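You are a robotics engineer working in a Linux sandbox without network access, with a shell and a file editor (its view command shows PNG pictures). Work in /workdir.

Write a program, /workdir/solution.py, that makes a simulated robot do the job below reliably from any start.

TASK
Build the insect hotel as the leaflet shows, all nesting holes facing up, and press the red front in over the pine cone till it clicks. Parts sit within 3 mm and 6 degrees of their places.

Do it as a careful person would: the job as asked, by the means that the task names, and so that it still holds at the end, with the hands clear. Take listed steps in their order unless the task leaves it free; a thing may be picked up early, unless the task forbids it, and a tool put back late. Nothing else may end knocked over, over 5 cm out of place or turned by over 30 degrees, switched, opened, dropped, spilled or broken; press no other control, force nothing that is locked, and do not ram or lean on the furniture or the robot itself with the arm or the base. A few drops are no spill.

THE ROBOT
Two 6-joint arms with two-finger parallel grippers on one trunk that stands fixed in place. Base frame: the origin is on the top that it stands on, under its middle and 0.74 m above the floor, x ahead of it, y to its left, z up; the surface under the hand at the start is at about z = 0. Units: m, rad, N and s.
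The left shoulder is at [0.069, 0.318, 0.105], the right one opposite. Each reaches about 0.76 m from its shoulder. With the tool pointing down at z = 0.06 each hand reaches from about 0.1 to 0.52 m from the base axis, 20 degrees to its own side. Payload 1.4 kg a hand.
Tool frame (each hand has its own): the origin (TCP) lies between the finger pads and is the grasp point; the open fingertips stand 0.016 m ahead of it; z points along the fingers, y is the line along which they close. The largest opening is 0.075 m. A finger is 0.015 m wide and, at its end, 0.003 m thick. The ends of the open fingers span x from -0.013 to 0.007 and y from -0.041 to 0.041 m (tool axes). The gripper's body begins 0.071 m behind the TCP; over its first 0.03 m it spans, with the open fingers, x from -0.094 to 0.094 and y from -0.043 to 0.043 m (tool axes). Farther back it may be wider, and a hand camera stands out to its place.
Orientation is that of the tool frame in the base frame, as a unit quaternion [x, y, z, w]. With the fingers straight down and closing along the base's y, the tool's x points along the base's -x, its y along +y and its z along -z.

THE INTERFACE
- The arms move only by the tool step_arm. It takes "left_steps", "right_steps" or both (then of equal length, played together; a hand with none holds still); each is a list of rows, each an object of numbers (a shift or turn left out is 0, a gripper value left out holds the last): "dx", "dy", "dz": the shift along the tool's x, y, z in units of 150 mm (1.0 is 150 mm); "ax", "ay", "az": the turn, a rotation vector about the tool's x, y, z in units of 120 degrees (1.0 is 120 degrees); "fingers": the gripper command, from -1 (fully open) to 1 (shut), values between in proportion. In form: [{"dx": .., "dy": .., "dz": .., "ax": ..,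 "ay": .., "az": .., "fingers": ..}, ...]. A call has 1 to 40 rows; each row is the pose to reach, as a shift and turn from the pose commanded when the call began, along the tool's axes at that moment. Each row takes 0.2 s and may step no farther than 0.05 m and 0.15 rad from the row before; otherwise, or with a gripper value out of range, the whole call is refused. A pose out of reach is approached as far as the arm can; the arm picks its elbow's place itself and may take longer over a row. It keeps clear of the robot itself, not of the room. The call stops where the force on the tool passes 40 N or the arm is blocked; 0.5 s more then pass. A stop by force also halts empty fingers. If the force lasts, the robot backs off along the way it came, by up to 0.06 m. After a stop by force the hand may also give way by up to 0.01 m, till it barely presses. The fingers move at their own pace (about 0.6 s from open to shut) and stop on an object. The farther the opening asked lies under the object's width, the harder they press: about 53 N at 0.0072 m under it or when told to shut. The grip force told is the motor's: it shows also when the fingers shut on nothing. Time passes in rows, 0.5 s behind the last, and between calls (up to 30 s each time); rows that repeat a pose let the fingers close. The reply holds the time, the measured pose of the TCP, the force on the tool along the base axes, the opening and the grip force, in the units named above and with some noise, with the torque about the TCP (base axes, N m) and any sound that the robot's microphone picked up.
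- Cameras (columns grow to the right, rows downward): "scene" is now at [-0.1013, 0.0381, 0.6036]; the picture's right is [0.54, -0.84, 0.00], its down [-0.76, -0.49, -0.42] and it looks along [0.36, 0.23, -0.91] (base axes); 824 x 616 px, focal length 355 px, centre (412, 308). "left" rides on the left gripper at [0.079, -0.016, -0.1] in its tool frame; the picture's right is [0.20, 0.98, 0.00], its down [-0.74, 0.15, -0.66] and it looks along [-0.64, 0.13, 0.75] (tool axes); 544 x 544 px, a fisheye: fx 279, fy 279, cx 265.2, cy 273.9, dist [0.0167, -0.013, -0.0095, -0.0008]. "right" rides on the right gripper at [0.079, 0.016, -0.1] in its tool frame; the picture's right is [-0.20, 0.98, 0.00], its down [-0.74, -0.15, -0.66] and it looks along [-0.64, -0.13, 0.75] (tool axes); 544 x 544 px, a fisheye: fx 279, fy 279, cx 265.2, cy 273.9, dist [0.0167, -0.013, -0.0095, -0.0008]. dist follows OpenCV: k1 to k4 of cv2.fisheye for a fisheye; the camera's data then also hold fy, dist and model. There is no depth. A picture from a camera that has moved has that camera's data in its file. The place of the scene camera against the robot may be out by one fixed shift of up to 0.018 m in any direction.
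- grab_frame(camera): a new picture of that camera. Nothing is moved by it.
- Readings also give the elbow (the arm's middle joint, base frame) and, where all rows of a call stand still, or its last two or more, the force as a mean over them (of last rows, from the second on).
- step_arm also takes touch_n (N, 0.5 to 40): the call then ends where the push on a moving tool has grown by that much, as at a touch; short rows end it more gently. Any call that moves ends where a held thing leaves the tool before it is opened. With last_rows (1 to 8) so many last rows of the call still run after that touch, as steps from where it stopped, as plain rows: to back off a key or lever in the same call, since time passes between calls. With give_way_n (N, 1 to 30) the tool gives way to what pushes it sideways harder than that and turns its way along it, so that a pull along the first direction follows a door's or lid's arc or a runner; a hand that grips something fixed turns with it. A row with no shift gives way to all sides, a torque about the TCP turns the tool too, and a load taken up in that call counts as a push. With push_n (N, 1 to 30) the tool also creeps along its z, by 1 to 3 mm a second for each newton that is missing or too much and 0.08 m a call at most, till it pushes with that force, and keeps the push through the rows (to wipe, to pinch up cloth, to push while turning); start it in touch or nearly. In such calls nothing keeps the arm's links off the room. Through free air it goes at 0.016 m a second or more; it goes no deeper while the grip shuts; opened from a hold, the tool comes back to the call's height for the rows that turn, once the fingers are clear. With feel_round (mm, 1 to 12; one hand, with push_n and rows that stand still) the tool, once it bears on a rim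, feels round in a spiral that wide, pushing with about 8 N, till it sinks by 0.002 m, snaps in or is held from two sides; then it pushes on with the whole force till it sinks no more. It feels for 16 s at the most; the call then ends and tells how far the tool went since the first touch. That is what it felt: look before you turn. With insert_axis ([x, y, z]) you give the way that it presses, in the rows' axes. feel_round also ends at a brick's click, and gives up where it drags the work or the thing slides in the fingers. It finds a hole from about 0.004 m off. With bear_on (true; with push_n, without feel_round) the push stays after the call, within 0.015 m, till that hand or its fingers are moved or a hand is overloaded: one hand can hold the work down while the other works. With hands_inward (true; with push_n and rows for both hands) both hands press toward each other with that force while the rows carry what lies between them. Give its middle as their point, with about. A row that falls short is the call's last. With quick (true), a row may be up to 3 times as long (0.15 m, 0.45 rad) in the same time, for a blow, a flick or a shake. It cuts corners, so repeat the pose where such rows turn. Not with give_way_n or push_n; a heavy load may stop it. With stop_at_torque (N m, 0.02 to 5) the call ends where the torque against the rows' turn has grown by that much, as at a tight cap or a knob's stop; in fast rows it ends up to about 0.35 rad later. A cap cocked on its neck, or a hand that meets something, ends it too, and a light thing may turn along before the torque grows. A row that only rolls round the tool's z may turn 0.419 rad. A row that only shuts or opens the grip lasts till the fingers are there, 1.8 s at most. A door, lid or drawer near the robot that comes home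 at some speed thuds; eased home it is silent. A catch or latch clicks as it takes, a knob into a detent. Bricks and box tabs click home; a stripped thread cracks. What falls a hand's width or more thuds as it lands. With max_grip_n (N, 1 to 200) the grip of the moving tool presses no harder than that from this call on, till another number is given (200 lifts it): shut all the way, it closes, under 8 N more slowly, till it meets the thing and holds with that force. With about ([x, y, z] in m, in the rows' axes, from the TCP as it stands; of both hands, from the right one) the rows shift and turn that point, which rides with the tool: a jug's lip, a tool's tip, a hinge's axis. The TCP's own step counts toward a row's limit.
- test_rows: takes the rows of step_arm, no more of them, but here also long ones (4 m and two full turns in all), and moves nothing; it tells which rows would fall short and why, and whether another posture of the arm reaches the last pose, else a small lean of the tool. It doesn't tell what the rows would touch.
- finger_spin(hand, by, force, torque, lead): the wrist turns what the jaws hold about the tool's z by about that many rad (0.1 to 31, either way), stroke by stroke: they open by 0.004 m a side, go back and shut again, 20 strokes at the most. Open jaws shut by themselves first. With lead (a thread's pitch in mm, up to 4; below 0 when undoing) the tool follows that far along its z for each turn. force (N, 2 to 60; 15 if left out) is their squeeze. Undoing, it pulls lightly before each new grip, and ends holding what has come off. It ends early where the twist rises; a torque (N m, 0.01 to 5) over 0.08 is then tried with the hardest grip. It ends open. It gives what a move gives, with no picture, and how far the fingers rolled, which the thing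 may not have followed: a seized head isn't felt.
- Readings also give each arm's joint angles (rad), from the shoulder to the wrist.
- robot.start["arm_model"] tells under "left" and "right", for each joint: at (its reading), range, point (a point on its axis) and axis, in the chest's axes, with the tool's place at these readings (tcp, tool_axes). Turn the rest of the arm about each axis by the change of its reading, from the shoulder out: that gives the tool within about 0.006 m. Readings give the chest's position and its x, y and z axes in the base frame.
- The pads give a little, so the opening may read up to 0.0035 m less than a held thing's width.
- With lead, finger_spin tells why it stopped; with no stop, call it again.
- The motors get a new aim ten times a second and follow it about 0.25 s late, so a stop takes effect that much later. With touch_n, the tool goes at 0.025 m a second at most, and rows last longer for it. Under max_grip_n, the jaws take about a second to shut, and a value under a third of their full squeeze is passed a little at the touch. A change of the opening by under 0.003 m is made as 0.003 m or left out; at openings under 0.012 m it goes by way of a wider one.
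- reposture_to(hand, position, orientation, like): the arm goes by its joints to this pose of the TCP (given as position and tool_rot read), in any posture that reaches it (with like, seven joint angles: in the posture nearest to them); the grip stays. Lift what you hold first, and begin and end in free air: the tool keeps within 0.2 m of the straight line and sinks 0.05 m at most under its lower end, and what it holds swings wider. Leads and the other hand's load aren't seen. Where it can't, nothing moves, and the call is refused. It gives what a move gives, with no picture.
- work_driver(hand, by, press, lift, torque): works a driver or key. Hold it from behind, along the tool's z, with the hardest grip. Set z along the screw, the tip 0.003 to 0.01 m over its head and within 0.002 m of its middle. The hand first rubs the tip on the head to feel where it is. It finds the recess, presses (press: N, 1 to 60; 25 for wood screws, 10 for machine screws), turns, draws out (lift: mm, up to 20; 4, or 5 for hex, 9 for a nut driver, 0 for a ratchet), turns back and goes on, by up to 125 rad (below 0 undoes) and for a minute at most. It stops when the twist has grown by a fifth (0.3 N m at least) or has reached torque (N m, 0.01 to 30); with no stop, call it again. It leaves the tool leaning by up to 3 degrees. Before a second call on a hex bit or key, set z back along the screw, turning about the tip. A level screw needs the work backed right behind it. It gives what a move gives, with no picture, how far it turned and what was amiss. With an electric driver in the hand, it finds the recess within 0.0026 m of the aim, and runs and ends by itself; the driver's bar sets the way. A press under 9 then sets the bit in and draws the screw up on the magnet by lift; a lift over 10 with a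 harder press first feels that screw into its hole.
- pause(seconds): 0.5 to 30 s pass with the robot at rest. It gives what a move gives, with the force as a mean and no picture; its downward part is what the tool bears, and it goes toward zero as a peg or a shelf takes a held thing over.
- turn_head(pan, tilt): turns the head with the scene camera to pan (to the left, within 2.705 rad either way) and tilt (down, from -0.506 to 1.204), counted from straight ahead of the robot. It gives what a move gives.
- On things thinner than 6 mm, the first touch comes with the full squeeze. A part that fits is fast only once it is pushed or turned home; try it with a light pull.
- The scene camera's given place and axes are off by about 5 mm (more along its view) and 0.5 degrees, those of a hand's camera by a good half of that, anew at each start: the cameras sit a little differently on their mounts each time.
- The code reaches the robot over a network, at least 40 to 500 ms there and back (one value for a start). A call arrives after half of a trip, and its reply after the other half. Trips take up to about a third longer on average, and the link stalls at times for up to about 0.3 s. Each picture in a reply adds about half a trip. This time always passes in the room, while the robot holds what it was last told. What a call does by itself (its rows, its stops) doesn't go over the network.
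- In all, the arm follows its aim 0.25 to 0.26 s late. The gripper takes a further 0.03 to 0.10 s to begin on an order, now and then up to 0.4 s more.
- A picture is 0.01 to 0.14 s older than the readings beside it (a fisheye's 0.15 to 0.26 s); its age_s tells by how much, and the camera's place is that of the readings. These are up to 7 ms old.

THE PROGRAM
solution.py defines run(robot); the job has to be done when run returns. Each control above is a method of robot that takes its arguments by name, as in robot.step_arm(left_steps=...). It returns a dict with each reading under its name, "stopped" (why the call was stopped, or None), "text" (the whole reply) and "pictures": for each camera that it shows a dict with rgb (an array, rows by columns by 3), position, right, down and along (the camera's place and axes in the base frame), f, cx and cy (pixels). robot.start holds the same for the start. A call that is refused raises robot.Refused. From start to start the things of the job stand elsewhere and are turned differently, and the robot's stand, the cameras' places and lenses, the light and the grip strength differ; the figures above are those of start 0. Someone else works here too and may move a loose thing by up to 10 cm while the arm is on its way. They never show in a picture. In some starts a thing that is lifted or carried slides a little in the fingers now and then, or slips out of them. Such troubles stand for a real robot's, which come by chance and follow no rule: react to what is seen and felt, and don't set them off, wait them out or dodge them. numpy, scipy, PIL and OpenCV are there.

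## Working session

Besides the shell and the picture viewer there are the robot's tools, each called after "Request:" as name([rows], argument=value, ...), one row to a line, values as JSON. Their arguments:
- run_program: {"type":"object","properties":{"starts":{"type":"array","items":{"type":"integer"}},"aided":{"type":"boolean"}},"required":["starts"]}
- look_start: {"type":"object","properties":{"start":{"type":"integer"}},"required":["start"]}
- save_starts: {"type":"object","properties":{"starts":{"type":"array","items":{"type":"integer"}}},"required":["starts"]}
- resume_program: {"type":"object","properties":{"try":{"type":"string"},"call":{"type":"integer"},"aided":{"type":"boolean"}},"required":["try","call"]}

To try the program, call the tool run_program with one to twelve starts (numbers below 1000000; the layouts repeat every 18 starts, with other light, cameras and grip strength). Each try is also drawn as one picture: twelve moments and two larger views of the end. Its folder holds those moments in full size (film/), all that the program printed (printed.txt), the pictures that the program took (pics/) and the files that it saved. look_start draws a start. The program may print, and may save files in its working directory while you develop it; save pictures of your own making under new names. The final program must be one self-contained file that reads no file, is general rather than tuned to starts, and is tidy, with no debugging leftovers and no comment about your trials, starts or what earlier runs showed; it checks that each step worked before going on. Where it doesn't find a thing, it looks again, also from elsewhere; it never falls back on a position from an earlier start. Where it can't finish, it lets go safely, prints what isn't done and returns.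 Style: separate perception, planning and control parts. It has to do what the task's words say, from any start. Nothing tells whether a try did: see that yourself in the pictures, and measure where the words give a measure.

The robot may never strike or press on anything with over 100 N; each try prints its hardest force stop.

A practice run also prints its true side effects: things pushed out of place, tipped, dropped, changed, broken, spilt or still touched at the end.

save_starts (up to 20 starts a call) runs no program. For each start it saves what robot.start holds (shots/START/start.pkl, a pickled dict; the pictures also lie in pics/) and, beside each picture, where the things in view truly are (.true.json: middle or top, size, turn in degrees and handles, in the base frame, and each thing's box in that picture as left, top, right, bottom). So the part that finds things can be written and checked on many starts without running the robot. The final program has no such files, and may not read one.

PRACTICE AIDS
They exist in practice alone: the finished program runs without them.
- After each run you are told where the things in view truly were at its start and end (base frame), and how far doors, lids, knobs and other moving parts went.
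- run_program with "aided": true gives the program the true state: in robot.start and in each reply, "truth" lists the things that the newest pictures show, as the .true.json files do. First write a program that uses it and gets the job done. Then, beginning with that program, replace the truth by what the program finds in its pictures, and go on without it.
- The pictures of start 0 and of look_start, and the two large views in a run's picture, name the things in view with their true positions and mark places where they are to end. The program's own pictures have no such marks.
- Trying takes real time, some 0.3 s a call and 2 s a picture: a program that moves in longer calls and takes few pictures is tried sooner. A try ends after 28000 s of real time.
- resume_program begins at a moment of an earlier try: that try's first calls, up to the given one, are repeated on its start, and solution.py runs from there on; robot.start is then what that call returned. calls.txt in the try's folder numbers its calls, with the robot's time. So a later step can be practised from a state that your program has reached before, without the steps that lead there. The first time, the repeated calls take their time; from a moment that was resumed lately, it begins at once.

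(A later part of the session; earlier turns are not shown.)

```bash
cd /workdir && cat src/b_kit.py src/d2_planner.py
```

```text
# =============================================================================
# The shapes of the gripper and of the kit, in millimetres
# =============================================================================

SIDES = (1, -1)
FULL_OPENING = 75 * MM
PINCH = shift(-1 * MM, 0, 8 * MM)
FINGERTIPS = MM * np.array([(7.5, 0, 16), (-8, 0, 16)])


def finger_solids(opening, sections):
    """Both fingers from their cross-sections: (z, front x, back x, inner y, outer y)."""
    half = opening / 2 / MM
    return [Solid(MM * np.array([(x, side * (half + y), z) for z, front, back, inner, outer in pair
                                 for x in (front, back) for y in (inner, outer)]))
            for side in SIDES for pair in zip(sections, sections[1:])]


FINGER_LOOKS = [(12.5, 7.5, -8, 0, 1.9), (-13.8, 7.5, -27.9, 0.1, 6.4), (-48.5, 7.5, -54, 1.7, 20.6)]
FINGER_BULK = [(16, 7.5, -8, 0, 2.5), (-12, 7.5, -36, 0, 6.5), (-56, 7.5, -92, 0, 24)]
FINGER_RAIL = Shape([box((-100, 10), (-70, 70), (-90, -54))], spacing=1)
PALM = box((-97, 7), (-43, 43), (-100, -56))
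CAMERA_BOX = Solid(MM * np.array([(x, y, z) for x, z in ((77, -100), (93, -84), (108, -98), (92, -115))
                                  for y in (-38, 38)]))
CAMERA_BRACKET = box((-15, 92), (-20, 20), (-125, -105))
ARM_LINKS = [(joint, Shape([box(*sizes)], spacing=1)) for joint, sizes in (
    (1, ((-60, 35), (-48, 48), (-105, 35))), (2, ((-32, 32), (-45, 45), (-264, 35))),
    (3, ((-275, 35), (-42, 42), (-45, 35))), (4, ((-90, 45), (-35, 35), (-35, 74))))]


@functools.lru_cache(maxsize=None)
def gripper_shape(opening):
    """What of the gripper stands in the way of its own camera."""
    return Shape(finger_solids(opening, FINGER_BULK) + [box((-100, 10), (-70, 70), (-200, -54))], spacing=1)


MAT_TOP, FLOOR, RIM, APEX, GABLE_BASE = 12, 20, 72, 158.1, 67
ROOF_WALL, DOVETAIL = 14.2, 74.2


def along_roof(side, from_apex, inward):
    """A point of the hotel's left (1) or right (-1) roof wall."""
    return APEX - (from_apex + inward) / 2 ** 0.5, side * (from_apex - inward) / 2 ** 0.5


def hotel_shape():
    """The frame. Its origin lies on the table under the middle of its box, x points to the gable."""
    walls, length, inner_apex = (FLOOR, RIM), (APEX - GABLE_BASE) * 2 ** 0.5, APEX - ROOF_WALL * 2 ** 0.5
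    solids = [prism([(-67, -91), (-67, 91), (67, 91), (67, -91), (APEX, 0)], MAT_TOP, FLOOR),
              prism([(126, inner_apex - 126), (126, 126 - inner_apex), (inner_apex, 0)], 13, 66),
              prism([(APEX, 0), (APEX + 6.4, 6.4), (APEX + 6.4, -6.4), (APEX + 12.8, 0)], MAT_TOP, 91.5)]
    for side in SIDES:
        solids += [box((59 * side, 67 * side), (-91, 91), walls), box((-59, 59), (83 * side, 91 * side), walls),
                   prism([(67, 40 * side), (67, (inner_apex - 67) * side), (inner_apex - 40, 40 * side)], 13, 66)]
        for half in SIDES:
            solids += [box((55 * side, 66 * side), (5 * half, 90 * half), walls),
                       box((5 * half, 66 * half), (79 * side, 90 * side), walls)]
        for outline in ([(7, 7), (ROOF_WALL, ROOF_WALL), (length - ROOF_WALL, ROOF_WALL), (length - 7, 7)],
                        [(0, 0), (7, 7), (DOVETAIL - 13.5, 7), (DOVETAIL - 10, 0)],
                        [(length, 0), (length - 7, 7), (DOVETAIL + 13.5, 7), (DOVETAIL + 10, 0)]):
            solids.append(prism([along_roof(side, *point) for point in outline], *walls))
    return Shape(solids)


def tray_shape():
    """The mat with the hotel's jig, the tube rack and the stands for the boards, in the jig's axes."""
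    solids = [box((-84, 195), (-400, 400), (0, MAT_TOP)), box((-78.5, -68.5), (-79, 79), (MAT_TOP, 24))]
    solids += [box(xs, (149, 371), (MAT_TOP, 19)) for xs in ((-71, -63), (-37, -3), (23, 31))]
    solids += [box((-70, 30), ys, (MAT_TOP, 19)) for ys in ((149, 157), (183, 217), (243, 277), (303, 337), (363, 371))]
    for side in SIDES:
        solids.append(box((-64, 15), (92.5 * side, 102.5 * side), (MAT_TOP, 24)))
        solids += [box(xs, (y + 5.3 * side, y + 15.3 * side), (MAT_TOP, 23))
                   for xs in ((53, 72), (138, 157)) for y in (-165, -225, -290, -355)]
    return Shape(solids, spacing=5 * MM)


HOTEL, TRAY = hotel_shape(), tray_shape()
HOTEL_IN_JIG = Shape(HOTEL.solids + TRAY.solids, spacing=4 * MM)
HOTEL_BULK = Shape([prism(HOTEL.solids[0].corners[::2, :2] / MM, 0, RIM)], spacing=1)
HOTEL_COLOUR, ANY_PART = (29, 47, 0.22), (-16, 170, 0.2)
TABLE_TOP = box((-400, 290), (-660, 620), (-1, 1))
BACKDROP = [box((244 + 0.42 * height, 600), (-700, 700), (0, height + 20)) for height in range(0, 330, 20)]

UPRIGHT, ON_ITS_SIDE, ON_ITS_FACE, UPSIDE_DOWN = np.eye(4), turn(1, np.pi / 2), turn(0, np.pi / 2), turn(0, np.pi)


class Kind:
    """A sort of part. In its own axes z is up as it sits in the hotel.

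    `colour` is a range of hue (degrees) and the least saturation, `turns` the number of its
    symmetries about z, `rests` the ways in which it can lie. Each of its `grips` is a closing axis,
    the width across it, the point to pinch and a cost; the tool may come from any side.
    """

    def __init__(self, name, shape, colour, turns, rests, grips, weight=0.3, squeeze=200, scaly=False,
                 marks=None, marked_face=(0, 0, 1), lookalikes=(UPRIGHT, UPSIDE_DOWN)):
        self.name, self.shape, self.colour, self.rests, self.squeeze = name, shape, colour, rests, squeeze
        self.weight, self.round = weight, turns > 2
        self.symmetries = turn(2, np.arange(turns) * 2 * np.pi / turns)
        self.bottom, self.top = shape.corners[:, 2].min(), shape.corners[:, 2].max()
        points = np.random.default_rng(0).uniform(shape.corners.min(axis=0), shape.corners.max(axis=0), (4000, 3))
        points = points[shape.distance(points) < -2.2 * MM]
        self.inside = points[spread_out(points, 0, 30)]
        self.scaly, self.marks = scaly, marks and [MM * np.array(points) for points in marks]
        self.marked_face, self.lookalikes = marked_face, np.array(lookalikes)
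        pitches = np.arange(-180, 180, 10) * DEG
        closing = {0: turn(2, np.pi / 2), 1: np.eye(4), 2: turn(0, np.pi / 2)}
        grasps = [(make_pose(MM * np.array(point)) @ closing[axis] @ turn(2, yaw) @ turn(1, np.pi - pitch) @ inverse(PINCH),
                   width * MM, cost)
                  for axis, width, point, cost, yaws in grips
                  for yaw in np.arange(yaws) * 2 * np.pi / yaws for pitch in pitches]
        grasps = [grasp for grasp in grasps if self._fits_the_hand(*grasp[:2])]
        self.grasps, self.widths, self.grasp_costs = (np.array(column) for column in zip(*grasps))

    def period(self, rest):
        """The turn about the vertical after which the part, resting so, has the same outline."""
        return 2 * np.pi / len(self.symmetries) if abs(rest[2, 2]) > 0.5 else np.pi * (1 if len(self.shape.solids) == 1 else 2)

    def mismatch(self, poses, reference):
        """Roughly how far the part's outline in these poses lies from that in the reference pose."""
        distance, angle = gap(poses, reference)
        return distance + self.shape.radius * angle

    def _fits_the_hand(self, grasp, width):
        points = apply(inverse(grasp), self.shape.points)
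        off_axis = (grasp @ PINCH)[0, 3]
        if self.round and off_axis > MM and grasp[0, 2] > -0.6:
            return False
        return (min(solid.distance(points).min() for solid in (PALM, CAMERA_BOX)) > 8 * MM
                and gripper_shape(round(width + 2 * MM, 3)).distance(points).min() > 0)


def block_shape(xs, ys, holes):
    return Shape([box((-xs / 2, xs / 2), (-ys / 2, ys / 2), (-34, 34))], holes)


def divider_kind(name, length, notch):
    """A divider with its notch in the upper (1) or the lower (-1) half."""
    solids = [box((-length / 2, length / 2), (-4.7, 4.7), (-26 * notch, 0))]
    solids += [box((5 * side, length / 2 * side), (-4.7, 4.7), (0, 26 * notch)) for side in SIDES]
    grips = [(1, 9.4, (x, 0, 10), abs(x) / 60, 1) for x in ((-20, 20, -42, 42) if notch > 0 else (0, -55, 55))]
    grips += [(2, 52, (x, 3, 0), 1, 2) for x in (-35, 35)]
    return Kind(name, Shape(solids), (24, 48, 0.17), 2, [UPRIGHT, ON_ITS_FACE], grips)


def front_shape():
    slots = [(9.3, -39.5, 39.5), (20.2, 13, 34.5), (20.2, -34.5, -13), (45.9, -10.6, 10.6)]
    return Shape([prism([(-29, -70), (-29, 70), (41, 0)], -3, 3), turned_body([(5, 3), (8, 21)], sides=16)]
                 + [box((x - 30.9, x - 27.1), ys, (0, 3.05)) for x, *ys in slots])


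def board_shape():
    return Shape([box((-72.5, 72.5), (-4.3, 4.3), (-39.5, 39.5)),
                  prism([(-9.75, -4.3), (9.75, -4.3), (-13.25, -11.3), (13.25, -11.3)], -31.5, 20)])


BLOCK_HOLES = [(x * side, -5.5 * side, 34, radius) for side in SIDES
               for x, radius in ((-17, 2.6), (-4, 3.6), (8, 2.1), (18, 1.7))]
BRICK_HOLES = [(11.6 * (i - 1.5), 11.6 * (j - 2.5), 34, 2.75) for i in range(4) for j in range(6)]

TUBE = Kind("bamboo tube", Shape([turned_body([(11.8, -34), (11.8, 34)])], [(0, 0, 34, 6.8)]),
            (39, 64, 0.27), 24, [UPRIGHT, ON_ITS_SIDE],
            [(1, 24, (0, 0, 28), 0, 1)] + [(1, 24, (x, 0, 23 * end), x * x / 60, 2) for x in (4, 7) for end in SIDES],
            marks=[[(radius * np.cos(a), radius * np.sin(a), 34) for a in range(6)] for radius in (2, 9.3)])
BLOCK = Kind("drilled block", block_shape(49, 24, BLOCK_HOLES), (21, 36, 0.27), 2, [UPRIGHT, ON_ITS_SIDE, ON_ITS_FACE],
             [(0, 49, (0, 0, 28), 0, 1), (1, 24, (0, 0, 28), 0, 1)] + [(0, 49, (0, 4, z), 0.3, 2) for z in (22, -22)]
             + [(1, 24, (12 * side, 0, z), 0.4, 1) for side in SIDES for z in (22, -18)] + [(2, 68, (0, 4, 0), 1, 2)],
             marks=[[hole[:3] for hole in BLOCK_HOLES if hole[3] > 2.5], [(x, 0, 34) for x in (-21, -11, 11, 21)]])
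BRICK = Kind("nesting brick", block_shape(49, 73, BRICK_HOLES), (10, 23, 0.3), 2, [UPRIGHT, ON_ITS_SIDE, ON_ITS_FACE],
             [(0, 49, (0, 0, 27), 0, 1), (0, 49, (0, 0, 14), 0.3, 1), (2, 68, (0, 0, 0), 1, 2)]
             + [(0, 49, (0, 16 * side, 16), 0.4, 1) for side in SIDES],
             marks=[[hole[:3] for hole in BRICK_HOLES], [(11.6 * i, 11.6 * j, 34) for i in range(-1, 2) for j in range(-2, 3)]],
             lookalikes=turn(0, np.arange(4) * np.pi / 2), weight=3.2)
BUNDLE = Kind("reed bundle", Shape([turned_body([(23.5, -34), (23.5, 34)])]), (35, 58, 0.25), 24,
              [UPRIGHT, ON_ITS_SIDE], [(1, 47.5, (0, 0, 27), 0, 1), (1, 47.5, (0, 0, -15), 0.3, 1)])
CONE = Kind("pine cone",
            Shape([turned_body([(10, -20.5), (18, -14), (20.5, -4), (19, 6), (14, 15), (7, 20.5)], sides=16)]),
            (10, 38, 0.18), 24, [UPRIGHT], [(1, 42, (0, 0, 2), 0, 1)], squeeze=20, scaly=True)
SHORT_DIVIDER, LONG_DIVIDER = divider_kind("short divider", 117, 1), divider_kind("long divider", 165, -1)
FRONT = Kind("red front", front_shape(), (-16, 9, 0.4), 1, [UPRIGHT], [(1, 15, (0, 0, 16), 0, 12)])
BOARD = Kind("roof board", board_shape(), (80, 170, 0.2), 1, [UPRIGHT, turn(0, -np.pi / 2), turn(0, np.pi / 2)],
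             [(1, 8.6, (x, 0, z), abs(x) / 80, 2) for x, z in ((0, 34), (-35, 28), (35, 28))],
             marks=[[(x * side, y, z) for side in SIDES for z in (-10, 0, 10)] for x, y in ((45, -4.3), (5, -11.3))],
             marked_face=(0, -1, 0), lookalikes=(UPRIGHT, turn(2, np.pi)))
KINDS = [FRONT, BOARD, BRICK, LONG_DIVIDER, SHORT_DIVIDER, BUNDLE, TUBE, BLOCK, CONE]


class Seat:
    """A part's place in the hotel and the way into it.

    The fits are tighter than the arm is exact, so each way in leads a corner of the part (`lead`,
    in the part's axes) into the opening and then slides it along walls or neighbours, against which
    the soft arm gives way. A step of `way` is that corner's shift in x and y, its height over the
    rim, and the part's lean toward x and y and its turn, in degrees. The part ends `depth` under
    the rim; where the fingers find no room it may be let go up to `drop` higher.
    """

    def __init__(self, kind, x, y, way, lead=None, yaw=0, depth=RIM - FLOOR, drop=0):
        self.kind, self.depth, self.drop = kind, depth * MM, drop * MM
        self.lead = make_pose(MM * np.array(lead)) if lead else shift(z=kind.bottom)
        self.pose = level_pose(x * MM, y * MM, (RIM - depth) * MM - self.lead[2, 3], yaw * DEG)
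        self.way = np.array([self.step(*step) for step in way])
        self.above = shift(z=20 * MM) @ self.way[0]
        self.home = self.step(way[-1][0] / 2, way[-1][1] / 2, -depth)

    def step(self, x, y, height, lean_x=0, lean_y=0, yaw=0):
        change = [x * MM, y * MM, height * MM + self.depth, -lean_y * DEG, lean_x * DEG, yaw * DEG]
        return self.pose @ nudged(self.lead, change) @ inverse(self.lead)


def divider_seat(kind, length, yaw):
    """One end, turned so that an edge leads, slides along the wall into its groove. Then the other end seeks its own."""
    way = [(9, -4, 4, -7, 0, 10), (9, -4, -5, -7, 0, 10), (-2, -4, -5, -7, 0, 10), (-2, 7, -5, -7, 0, 10),
           (-7, 2, -5, -7, 0, 6), (-7, -3, -5, -6), (-6, 0, -5, 1), (-6, 0, -5, 1, 0, 3.5), (-6, 0, -5, 1, 0, -3.5),
           (-5, 0, -7, 1), (-3, 3 if yaw else -3, -16)]
    return Seat(kind, 0, 0, way, (-length / 2, 0, -26), yaw)


def corner_tube_seat(far, left):
    way = [(-2.5 * far, -12 * left, 5), (-2.5 * far, -12 * left, -12), (2 * far, -12 * left, -12),
           (3 * far, 4 * left, -14)]
    return Seat(TUBE, -29.85 + 12.55 * far, 41.85 + 24.75 * left, way, drop=20)


def block_seat(place):
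    """Each block but the first comes in along the one before it."""
    aside = -5 if place else 5
    way = [(4, 5, 4, -11), (4, aside, 4, -11), (4, aside, -5, -11), (-7, aside, -5, -11), (-5, aside, -15), (-2, -4, -15)]
    return Seat(BLOCK, -29.85, -66.6 + 24.5 * place, way, (-24.5, 0, -34), drop=20)


def board_seat(side):
    """The board finds the roof wall and the ridge post, then its key slides over into the groove."""
    eave = -side
    way = [(4 * eave, 6, 3.5), (-5 * eave, -5, 3.5), (-4 * eave, -4, -3, 8 * eave), (9 * eave, -5, -3, 8 * eave),
           (6 * eave, -5, -8), (0, -3, -16)]
    return Seat(BOARD, *along_roof(side, DOVETAIL, -4.5), way, (13 * eave, -11, -31.5), -90 + 45 * side)


SEATS = [
    divider_seat(SHORT_DIVIDER, 117, 0),
    divider_seat(LONG_DIVIDER, 165, 90),
    *[corner_tube_seat(far, left) for left in SIDES for far in SIDES],
    Seat(TUBE, -42.4, 41.85, [(12.5, 0, 5), (12.5, 0, -12), (-4, 0, -14)], drop=20),
    Seat(TUBE, -17.3, 41.85, [(13, 0, 5), (-5, 0, 5), (-4, 0, -14)], drop=20),
    *[block_seat(place) for place in range(3)],
    Seat(BRICK, 29.85, 41.85,
         [(4, -4, 4, -12, 9), (4, -4, -6, -12, 9), (-8, 4, -6, -12, 9), (-5, 8, -6, -12, 9), (-7, 7, -8, -3, 2), (-4, 4, -16)],
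         (-24.5, 36.5, -34), drop=20),
    Seat(BUNDLE, 29.85, -29.4, [(4, -5, 4, -11), (4, -5, -5, -11), (-6, -5, -5, -11), (-5, -5, -15), (0, 5, -15)],
         (-23.5, 0, -34), drop=20),
    Seat(TUBE, 17.3, -66.6, [(3, -6, 5), (3, 3, 5), (3, 3, -12), (-4, -4, -14)], drop=20),
    Seat(TUBE, 42.4, -66.6, [(6, -6, 5), (-5, 5, 5), (-5, 5, -12), (0, -4, -14)], drop=20),
    Seat(CONE, 96, 0, [(0, 0, 5), (0, 0, -14)], drop=25),
    Seat(FRONT, 96.4, 0, [(-6, 0, 4, 10), (-6, 0, -5, 10), (6, 4, -5, 10), (7, -4, -5, 10), (7, 0, -5, 8),
                          (7, 0, -5, 2, 0, 1.5), (7, 0, -6, -1, 0, -1.5), (4, 0, -8)], (41, 0, -3), depth=6),
    board_seat(1),
    board_seat(-1),
]


def way_up(tools):
    """The direction nearest to straight up in which open fingers come off what lies between them."""
    closing = tools[..., :3, 1]
    return unit([0, 0, 1] - closing * closing[..., 2:])


def hovering(tools, corners):
    """The tool poses, drawn back along their way up till the fingertips are clear of a part with these corners."""
    up = way_up(tools)[..., None, :]
    height = np.sum(corners * up, axis=-1).max(axis=-1) - np.sum(apply(tools, FINGERTIPS) * up, axis=-1).min(axis=-1)
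    drawn = tools.copy()
    drawn[..., :3, 3] += up[..., 0, :] * (height[..., None] + 12 * MM)
    return drawn


class Leg:
    """One carry: the arm takes the thing with `grasp` (the tool in the thing's axes), opened to `opening`.

    It brings it to the pose `station` on the table, or else into its seat; either turned by `symmetry`.
    """

    def __init__(self, thing, arm, grasp, width, opening, station, symmetry):
        self.thing, self.arm, self.grasp, self.width, self.opening = thing, arm, grasp, width, opening
        self.station, self.symmetry = station, symmetry


class Planner:
    """Chooses part, arm and grasp, by way of stations on the table where no one grasp does it all.

    Its cost tables have the axes arm, pose, symmetry and grasp.
    """

    CLEARANCES, RELEASE, ELBOW_ROOM, REGRASP = (18 * MM, 8 * MM), 6 * MM, 0.16, 2.5

    def __init__(self, scene, arms, obstacles, kind):
        self.scene, self.arms, self.obstacles, self.kind = scene, arms, obstacles, kind

    def _table(self, poses, clearance, without=None, seat=None):
        """What it costs to hold the part in these poses and to open the fingers there by so much."""
        kind = self.kind
        tools = poses[:, None, None] @ (kind.symmetries[:, None] @ kind.grasps)
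        costs = np.full((len(self.arms), *tools.shape[:3]), np.inf)
        for arm, table in zip(self.arms, costs):
            chosen = np.argwhere((tools[..., 2, 2] < -0.3) & (np.abs(tools[..., 2, 1]) < 0.55))
            chosen = chosen[arm.kinematics.margin(arm.kinematics.angles(tools[tuple(chosen.T)])) > -0.03]
            obstacles = self.obstacles(arm, without)
            for first in range(0, len(chosen), 1000):
                pose, symmetry, grasp = chosen[first:first + 1000].T
                tool = tools[pose, symmetry, grasp]
                way = [tool, hovering(tool, apply(poses[pose], kind.shape.corners))]
                if seat:
                    way += [self.scene.hotel @ step @ inverse(poses[0]) @ tool for step in (seat.above, seat.way[-1])]
                postures = [arm.model.angles(step, 2) for step in way]
                margin = arm.kinematics.margin(np.array(postures)).min(axis=0)
                frames = arm.model.frames(np.nan_to_num(postures[0]))
                opening = np.minimum(kind.widths[grasp] + clearance, FULL_OPENING)
                drop = np.maximum(-headroom(frames, opening, obstacles), 0)
                crowding = np.clip((-headroom(frames, opening, obstacles, True) - drop) / (10 * MM), 0, 1)
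                cost = np.maximum(1 - margin / 0.25, 0) ** 2 + drop / (15 * MM if seat else 0.6 * MM) + 0.5 * crowding
                cost += 1 + tool[:, 2, 2] + 3 * np.abs(tool[:, 2, 1])
                if seat and kind is FRONT:
                    cost += np.linalg.norm(frames[:, 3:5, :2, 3] - tool[:, None, :2, 3], axis=2).sum(axis=1) / 0.1
                feasible = (margin > 0.04) & (drop <= (seat.drop if seat else 3 * MM))
                table[pose, symmetry, grasp] = np.where(feasible, cost, np.inf)
        return costs

    def _stations(self):
        """Poses in which the part can be put down on free and even ground."""
        kind, obstacles = self.kind, Obstacles(self.scene.bodies())
        places = apply(self.scene.jig, grid((-0.2, 0.2), (-0.56, 0.56), 0.015))
        reach = np.array([np.linalg.norm(places[:, :2] - arm.kinematics.base[:2], axis=1) for arm in self.arms])
        places = places[(reach.min(axis=0) > 0.17) & (reach.min(axis=0) < 0.42)]
        places[:, 2] = self.scene.ground(places)
        stations = []
        for rest in kind.rests:
            turns = len(kind.symmetries) if rest is UPRIGHT else 1
            for yaw in np.arange(0, 360 / turns, 30) * DEG:
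                pose = shift(z=-apply(rest, kind.shape.corners)[:, 2].min()) @ turn(2, yaw) @ rest
                footprint = places[:, None] + apply(pose, kind.inside) * 1.15
                free = places[(obstacles.height(footprint, 3).max(axis=1) < places[:, 2] + 2 * MM)
                              & (np.abs(self.scene.off_the_mat(footprint)).min(axis=1) > 10 * MM)
                              & (np.ptp(self.scene.ground(footprint), axis=1) == 0)]
                if len(free):
                    middle = np.linalg.norm(free - [0.2, 0, 0], axis=1).argmin()
                    stations += [make_pose(place) @ pose for place in free[spread_out(free, middle, 40 if turns > 2 else 14)]]
        return np.reshape(stations, (-1, 4, 4))

    def _best_leg(self, things, targets, stations):
        """The cheapest leg and its cost, given the cost table of the places to go to: the seat, then the stations."""
        best, least = None, np.inf
        onward = targets.min(axis=(1, 2))[:, None, None] + self.kind.grasp_costs
        for thing, (narrow, clearance) in itertools.product(things, enumerate(self.CLEARANCES)):
            costs = self._table(thing.pose[None], clearance, thing) + onward + 0.7 * narrow + thing.troubles
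            if costs.min() < least:
                least = costs.min()
                arm, _, symmetry, grasp = np.unravel_index(costs.argmin(), costs.shape)
                target, turned = np.unravel_index(targets[arm, ..., grasp].argmin(), targets.shape[1:3])
                symmetry, width = self.kind.symmetries[symmetry], self.kind.widths[grasp]
                best = Leg(thing, self.arms[arm], symmetry @ self.kind.grasps[grasp], width, min(width + clearance, FULL_OPENING),
                           stations[target - 1] if target else None, self.kind.symmetries[turned] @ inverse(symmetry))
        return best, least

    def toward(self, seat):
        """The first leg of the best way to get a part into this seat, or None."""
        things = self.scene.loose(self.kind)
        targets = into_seat = self._table((self.scene.hotel @ seat.pose)[None], self.RELEASE, seat=seat)
        leg, cost = self._best_leg(things, into_seat, None)
        if cost > self.REGRASP + 1:
            stations = self._stations()
            at_stations = self._table(stations, self.CLEARANCES[0])
            for _ in range(4):
                onward = at_stations + targets.min(axis=(1, 2))[:, None, None] + self.kind.grasp_costs
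                targets = np.hstack([into_seat, at_stations + onward.min(axis=(0, 2, 3))[:, None, None] + self.REGRASP])
            leg, cost = self._best_leg(things, targets, stations)
        log("plan", self.kind.name, cost, into_seat.min(axis=(1, 2, 3)))  # dev
        return leg

    def aside(self, thing, place):
        """A leg that only takes this part well away from a place, or None."""
        stations = self._stations()
        stations = stations[np.linalg.norm(stations[:, :3, 3] - place, axis=1) > self.ELBOW_ROOM]
        costs = self._table(np.array([thing.pose, *stations]), self.CLEARANCES[0])
        costs[:, 0] = np.inf
        costs[:, 1:] += self.REGRASP * (1 - stations[:, 2, 2, None, None])
        return self._best_leg([thing], costs, stations)[0]
```

```bash
cd /workdir && cat src/d1_room.py src/c3_scene.py dev/hooks.py dev/x1.py
```

```text
# =============================================================================
# Planning
# =============================================================================

class Mishap(Exception):
    """A step can't be done or didn't work."""


class Obstacles:
    """Height maps of all that stands on the table, each grown sideways by one of RADII (millimetres)."""

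    RADII = (1, 4, 9, 14, 45)
    CORNER, SIZE = np.array([-450, -1000]), np.array([1400, 2000])

    def __init__(self, bodies):
        outlines = []
        for corners in bodies:
            cells = (corners[:, :2] / MM - self.CORNER).round().astype(np.int32)
            outlines.append((int(np.ceil(corners[:, 2].max() / MM - 0.2)), cv2.convexHull(cells)))
        self.maps = [np.zeros(self.SIZE[::-1], np.int16) for _ in self.RADII]
        for height, outline in sorted(outlines, key=lambda item: item[0]):
            for heights, radius in zip(self.maps, self.RADII):
                cv2.fillConvexPoly(heights, outline, height)
                cv2.polylines(heights, [outline], True, height, 2 * radius)

    def height(self, points, level):
        cells = np.clip((points[..., :2] / MM - self.CORNER + 0.5).astype(np.int32), 0, self.SIZE - 1)
        return self.maps[level][cells[..., 1], cells[..., 0]] * MM

    def headroom(self, points, level):
        """How far each row of points can sink before it comes within that level's radius of something."""
        return (points[..., 2] - self.height(points, level)).min(axis=-1) - self.RADII[level] * MM


def surface_points(solids, spacing):
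    """The solids' corners and further points all over them."""
    shares = np.array([(i, j, 16 - i - j) for i in range(17) for j in range(17 - i)]) / 16
    points = np.vstack([solid.corners for solid in solids]
                       + [shares @ solid.corners[face] for solid in solids for face in solid.hull.simplices])
    return points[np.unique((points / spacing).round(), axis=0, return_index=True)[1]]


FINGER_PROBES = [surface_points(finger_solids(20 * MM, FINGER_BULK[:2]), 5 * MM),
                 surface_points(finger_solids(20 * MM, FINGER_BULK[1:]), 13 * MM)]
BODY_PROBES = surface_points([PALM, CAMERA_BOX, CAMERA_BRACKET], 25 * MM)
HAND_PROBES = surface_points([PALM, CAMERA_BOX, CAMERA_BRACKET, *FINGER_RAIL.solids], 25 * MM)


def headroom(frames, openings, obstacles, generous=False):
    """For a stack of postures, how far the arm could sink before it comes too near to an obstacle."""
    tools, joints = frames[:, -1], frames[..., :3, 3]
    links = [joints[:, a] + share * (joints[:, b] - joints[:, a]) for a, b in ((1, 2), (2, 3), (3, 4))
             for share in (0.5, 0.75, 1)][2:]
    links += [joints[:, 4] + 55 * MM * side * frames[:, 4, :3, 0] for side in SIDES]
    rooms = [obstacles.headroom(np.stack(links, axis=1), 4),
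             obstacles.headroom(apply(tools, HAND_PROBES if generous else BODY_PROBES), 2 + generous)]
    outward = tools[:, None, :3, 1] * np.reshape(openings / 2 - 10 * MM, (-1, 1, 1))
    for level, probes in enumerate(FINGER_PROBES):
        rooms.append(obstacles.headroom(apply(tools, probes) + np.sign(probes[:, 1:2]) * outward, level + generous))
    return np.min(rooms, axis=0)


class Router:
    """Finds a way through free air for one arm, with what it holds, as a list of postures."""

    TIGHT, ROOMY, HIGH = 1, 2, 3

    def __init__(self, arm, obstacles):
        self.arm, self.obstacles = arm, obstacles
        self.load = arm.held and apply(arm.grip, surface_points(arm.held.kind.shape.solids, 10 * MM))

    def route(self, start, goal):
        """The shortest way that clears whatever part may stand on the table, or else a roomy one, or any."""
        firsts, lasts = ([end] + [via for via in self._raised(end) if self._grade(end, via, [end]) > 0][:4]
                         for end in (start, goal))
        detours = np.random.default_rng(0).uniform(np.minimum(start, goal) - [0.3, 0.6, 0.4, 0.2, 0.2, 0.3],
                                                   np.maximum(start, goal) + [0.3, 0.0, 0.1, 0.2, 0.2, 0.3], (200, 6))
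        detours = detours[self.arm.kinematics.margin(detours) > 0.05]
        detours = detours[self._headroom(self.arm.model.frames(detours), True) > 30 * MM][:20]
        grade = functools.lru_cache(None)(lambda first, second: self._grade(np.array(first), np.array(second), [start, goal]))
        for wanted, middles in ((self.HIGH, [[]]), (self.ROOMY, [[]]), (self.ROOMY, detours[:, None]),
                                (self.TIGHT, [[], *detours[:, None]])):
            ways = [list(dict.fromkeys(map(tuple, [start, first, *middle, last, goal])))
                    for first, middle, last in itertools.product(firsts, middles, lasts)]
            for way in sorted(ways, key=lambda way: np.abs(np.diff(way, axis=0)).max(axis=1).sum() + 0.05 * len(way)):
                if all(grade(*stretch) >= wanted for stretch in zip(way, way[1:])):
                    return np.array(way[1:] or way)
        raise Mishap("no free way for the arm")

    def _raised(self, posture):
        """Postures that have the tool higher up than this one."""
        tool, across = self.arm.model.tool(posture), np.array([np.sin(posture[0]), -np.cos(posture[0]), 0])
        vias = []
        for height in (0.05, 0.11, 0.17):
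            options = self.arm.model.angles(nudged(tool, [[0, 0, height, *(lean * across)] for lean in np.arange(0, 0.8, 0.1)]))
            vias += list(options[self.arm.kinematics.margin(options) > 0.03][:1])
        vias += [posture - change for change in ([0, 0.3, 0, 0, 0, 0], [0, 0.2, 0.3, -0.3, 0, 0], [0, 0.3, 0.4, 0, 0, 0])]
        return [via for via in vias if self.arm.kinematics.margin(via) > 0.01]

    def _headroom(self, frames, generous):
        room = headroom(frames, self.arm.opening, self.obstacles, generous)
        if self.load is not None:
            room = np.minimum(room, self.obstacles.headroom(apply(frames[:, -1], self.load), 3 if generous else 1))
        return room

    def _grade(self, first, second, ends):
        """How free a stretch is, or zero. Near the ends of the way it may be as tight as they are."""
        frames = self.arm.model.frames(np.linspace(first, second, 3 + int(np.abs(second - first).max() / 0.03)))
        ends = self.arm.model.frames(np.array(ends))
        if self._headroom(frames, False).min() < min(2 * MM, self._headroom(ends, False).min() - 0.5 * MM):
            return 0
        distance, angle = np.transpose([gap(frames[:, -1], end[-1]) for end in ends], (1, 0, 2))
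        frames = frames[(distance + 0.05 * angle).min(axis=0) > 85 * MM]
        if self._headroom(frames, True).min(initial=1) < 8 * MM:
            return self.TIGHT
        lowest = apply(frames[:, -1], FINGERTIPS if self.load is None else self.load)[..., 2].min(initial=1)
        return self.HIGH if lowest > 88 * MM else self.ROOMY


AHEAD, BESIDE_THE_FINGERS = [(-0.2, 0, 1)], [(-0.45, 0.6, 0.68), (-0.45, -0.6, 0.68)]


def viewpoints(arm, point, distances, obstacles, sights=AHEAD):
    """Free postures from which the hand's camera sees the point along one of the sights, and the camera's places."""
    random = np.random.default_rng(0)
    cameras = np.tile(np.eye(4), (12000 * len(sights), 1, 1))
    cameras[:, :3, :3] = Rotation.random(len(cameras), random_state=0).as_matrix()
    in_camera = np.repeat(unit(np.array(sights)) @ arm.model.mount[:3, :3], 12000, axis=0)
    sight = np.sum(cameras[:, :3, :3] * in_camera[:, None], axis=2)
    cameras[:, :3, 3] = point - sight * random.uniform(*distances, (len(cameras), 1))
    postures = arm.model.angles(cameras[sight[:, 2] < -0.35] @ inverse(arm.model.mount), 1)
    postures = postures[(arm.kinematics.margin(postures) > 0.1) & (np.abs(postures[:, 4]) < 1.0)]
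    frames = arm.model.frames(postures)
    free = headroom(frames, arm.opening, obstacles, True) > 25 * MM
    free &= apply(frames[:, -1], np.vstack([BODY_PROBES, PINCH[:3, 3]]))[..., 2].min(axis=1, initial=1) > 125 * MM
    return postures[free], (frames[free, -1] @ arm.model.mount)[:, :3, 3]


class Thing:
    """One part. `seat` is set once it sits in the hotel, `ends_known` once it is clear which end has the holes."""

    def __init__(self, kind, pose):
        self.kind, self.pose = kind, pose
        self.seat, self.troubles = None, 0
        self.ends_known = kind.marks is None

    def turn_right_way_round(self, views, others, lead=1.0):
        """Settles where the holes or the key are, if the views tell. Returns the verdict on each lookalike pose."""
        poses = self.pose @ self.kind.lookalikes
        verdicts = np.array([shows_marks(self.kind, pose, views, others) for pose in poses])
        best = right_way_round(verdicts, lead)
        if best is not None:
            views = best_views(views, self.kind.shape, poses[best], others)
            self.pose = Fit(self.kind.shape, poses[best], views, spread(2 * MM, 0.02), 6, others).pose
            self.ends_known = True
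        return verdicts

    @property
    def position(self):
        return self.pose[:3, 3]


class Scene:
    """All that is known about what stands where."""

    ROBOT = [box((-130, 30), (-32, 32), (0, 750)), turned_body([(50, 0), (50, 60)])]
    ROBOT += [solid for y in (-300, 300) for solid in (turned_body([(48, 0), (48, 140)], (60, y)),
                                                       box((22, 98), (y - 102, y + 102), (0, 8)))]

    def __init__(self, hotel):
        self.jig = self.hotel = hotel
        self.robot = np.eye(4)
        self.things = []

    def move_hotel(self, pose):
        for thing in self.things:
            if thing.seat:
                thing.pose = pose @ inverse(self.hotel) @ thing.pose
        self.hotel = pose

    def shapes(self, without=None):
        return [(HOTEL, self.hotel)] + [(thing.kind.shape, thing.pose) for thing in self.things if thing is not without]

    def bodies(self, without=None):
        """The corners of each convex body that an arm must keep off."""
        groups = [(self.ROBOT, self.robot), (TRAY.solids + BACKDROP, self.jig)]
        groups += [(shape.solids, pose) for shape, pose in self.shapes(without)]
        return [apply(pose, solid.corners) for solids, pose in groups for solid in solids]

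    def occupied(self, points, depth):
        """Which points lie this deep in something."""
        shapes = [(HOTEL_BULK, self.hotel), (TRAY, self.jig), *self.shapes()[1:]]
        return np.any([shape.distance(apply(inverse(pose), points)) < -depth for shape, pose in shapes], axis=0)

    def off_the_mat(self, points):
        """How far the points lie beside the mat; negative over it."""
        local, corners = apply(inverse(self.jig), points)[..., :2], TRAY.solids[0].corners[:, :2]
        return np.maximum(corners.min(axis=0) - local, local - corners.max(axis=0)).max(axis=-1)

    def ground(self, points):
        return np.where(self.off_the_mat(points) < 0, MAT_TOP * MM, 0.0)

    def loose(self, kind=None):
        return [thing for thing in self.things if not thing.seat and kind in (None, thing.kind)]

    def missing(self, kind):
        return sum(seat.kind is kind for seat in SEATS) - sum(thing.kind is kind for thing in self.things)


def grid(xs, ys, step):
    """Points at z = 0 that fill a rectangle."""
    return np.stack(np.meshgrid(np.arange(*xs, step), np.arange(*ys, step), [0.0]), axis=-1).reshape(-1, 3)


def table_colours(view, points):
    """The colours with which these points of the table show."""
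    pixels = view.project(points[view.shows(points)]).astype(int)
    return view.rgb[pixels[:, 1], pixels[:, 0]].astype(float)


def white_of(colours):
    """The bare table's colour, from samples of which some lie in shadow or on other things."""
    colours = colours[colours.min(axis=1) >= np.percentile(colours.min(axis=1), 40)] + 1
    return np.median(colours / colours[:, 1:2], axis=0) * np.median(colours[:, 1])


def find_hotel(view):
    """The hotel's pose on the table as the scene camera shows it, or None."""
    view.white = white_of(table_colours(view, grid((0.05, 0.16), (-0.2, 0.2), 0.01)))
    places = grid((0.15, 0.55), (-0.5, 0.5), 0.01)
    inside = grid((-0.06, 0.1), (-0.08, 0.09), 0.02) + [0, 0, 0.045]
    wooden = has_colour(view.tints(places[:, None] + inside), HOTEL_COLOUR).mean(axis=1)
    for _ in range(4):
        place = places[(wooden >= wooden.max() - 0.03) & (np.linalg.norm(places - places[wooden.argmax()], axis=1) < 0.08)]
        fit = search(HOTEL, make_pose(place.mean(axis=0)), [view], spread((0.02, 0.02, 0.01), (0.01, 0.01, 0.12)), tries=10)
        if fit.support > 0.5:
            return level_pose(*fit.pose[:2, 3], 0, yaw_of(fit.pose))
        wooden[np.linalg.norm(places - place.mean(axis=0), axis=1) < 0.1] = 0
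    return None


def find_mount(views, opening, mount):
    """A hand camera's pose in the tool's axes, from where the fingers show in its views."""
    views = [copy.copy(view) for view in views]
    for view in views:
        view.pose, view.blockers = mount, [(FINGER_RAIL, np.eye(4), 0.0)]
    fingers = Shape(finger_solids(opening, FINGER_LOOKS), spacing=2 * MM)
    return inverse(search(fingers, np.eye(4), views, spread(3 * MM, 0.005), tries=4).pose) @ mount


def arm_blockers(arm):
    """The parts of an arm, as things that stand in a camera's way."""
    frames = arm.model.frames(arm.angles)
    blockers = [(gripper_shape(round(arm.opening, 3)), frames[-1], 1.5 * MM)]
    return blockers + [(shape, frames[joint], 5 * MM) for joint, shape in ARM_LINKS]

import pickle,time,os,traceback
_T0=time.time(); _S=dict(calls=0,views=[],truth={},last=None,n=0)
def _fmt(a):
    if isinstance(a,np.ndarray) and a.shape==(4,4):
        z=a[:3,2]; return '<%.1f %.1f %.1f yaw%.1f lean%.1f,%.1f%s>'%(*(a[:3,3]*1e3),np.degrees(yaw_of(a)),*np.degrees(np.arcsin(np.clip(z[:2],-1,1))),'' if z[2]>.3 else ' LYING' if z[2]>-.3 else ' DOWN')
    if isinstance(a,np.ndarray): return '['+' '.join(('%.1f' if abs(a).max(initial=0)>3.2 else '%.2f')%x for x in a.ravel())+']'
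    return '%.3g'%a if isinstance(a,(float,np.floating)) else str(a)
def log(*a):
    with open('log.txt','a') as f: print('%4d %4.0f'%(_S['calls'],time.time()-_T0),*map(_fmt,a),file=f)
def trace_call(arm,n):
    r=arm.reply; x=[f'{k}: {v}' for k,v in r.items() if v and not k.startswith(('left_','right_','left joints','right joints','chest','head','time','text','truth','pictures','stops so far','stopped in'))]
    if x: log('  !',arm.hand,n,*x)
def keep_view(view,cam):
    view.n=_S['n']; _S['n']+=1; view.cam=cam; view.truth=_S['last'].get('truth'); view.call=_S['calls']; _S['views'].append(view); flush_views(18 if view.n<19 else 1)
def flush_views(keep=0):
    os.makedirs('views',exist_ok=True)
    while len(_S['views'])>keep:
        v=_S['views'].pop(0); d=dict(v.__dict__); d['blockers']=[([s.corners for s in b[0].solids],b[1],b[2]) for b in v.blockers]; d['rgb']=cv2.imencode('.png',v.rgb)[1]; pickle.dump(d,open('views/%03d.pkl'%v.n,'wb'))
class _Rec:
    def __init__(s,r): s.r=r; s.start=r.start; s.Refused=r.Refused
    def __getattr__(s,n):
        def f(**k):
            _S['calls']+=1; r=getattr(s.r,n)(**k); _S['last']=r; return r
        return f
_run=run
def run(robot):
    try: _run(_Rec(robot))
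    except BaseException: log(traceback.format_exc()); raise
    finally:
        import resource; flush_views(); log('end cpu',time.process_time(),'MB',resource.getrusage(0).ru_maxrss//1024)
_START=int(os.getcwd().split('start')[-1]) if 'start' in os.getcwd() else 0
_OFF={0:(.35,.25),1:(.4,.2),7:(.4,.2),13:(.4,.2),4:(.4,.1),8:(.4,.1),11:(.4,.1),12:(.4,.1),16:(.4,-.05),10:(.4,-.1),6:(.4,-.2)}.get(_START%18,(.4,0))
PICK={}
def chosen_seats(shop):
    _S['shop']=shop; return [SEATS[i] for i in PICK.get(_START,range(len(SEATS)))]
def true_state(thing):
    T=_S['last'].get('truth') or []; sc=_S['shop'].scene; k=thing.kind
    H=shift(_OFF[0]-.105,_OFF[1]+.02); mid=(k.shape.corners.min(0)+k.shape.corners.max(0))/2
    p=apply(H@inverse(sc.jig)@thing.pose,mid); c=[t for t in T if t['name']==k.name or k is FRONT and t['name']=='gable front']
    if not c: return ''
    b=min(c,key=lambda t:np.linalg.norm(t['centre']-p)); h=[t for t in T if t['name']=='insect hotel case']
    return 'TRUE-believed %s tilt %s %s'%(_fmt((b['centre']-p)*1e3),b['tilt'],h and (_fmt((h[0]['centre']-H[:3,3])*1e3),h[0].get('turn',h[0].get('yaw'))))
def STEPWISE(seat): return False
def STEPWISE(seat): return seat.kind in (SHORT_DIVIDER, LONG_DIVIDER, BOARD, FRONT) and _START % 2
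if _START==35:
  def _run(robot):
    shop=Workshop(robot); views=shop.get_ready(); L=Lookout(shop); L.survey(views); _S['shop']=shop; B=Builder(shop,L)
    th=shop.scene.loose(CONE)[0]; arm=shop.arms[0]
    def tool(z): return make_pose(th.position+[0,0,z*MM])@turn(2,-.3)@turn(1,np.pi-.25)@inverse(PINCH)
    shop.travel(arm,arm.model.angles(tool(55)),.06); L.look_closely(arm,th)
    for z in (24,21,18,15,12,9,6,3,0,-4):
        arm.glide([tool(z)]); arm.settle(tool(z),PINCH[:3,3],MM); arm.shut(20); w=arm.opening; h=difference(arm.tool,tool(0))[2]
        arm.glide([tool(z+10)]); v=shop.hand_view(arm); log('CONE',z,h*1e3,w*1e3,arm.opening*1e3,true_state(th),v.n); arm.glide([tool(z-1)]); arm.open(.06)
    arm.glide([tool(55)])
```

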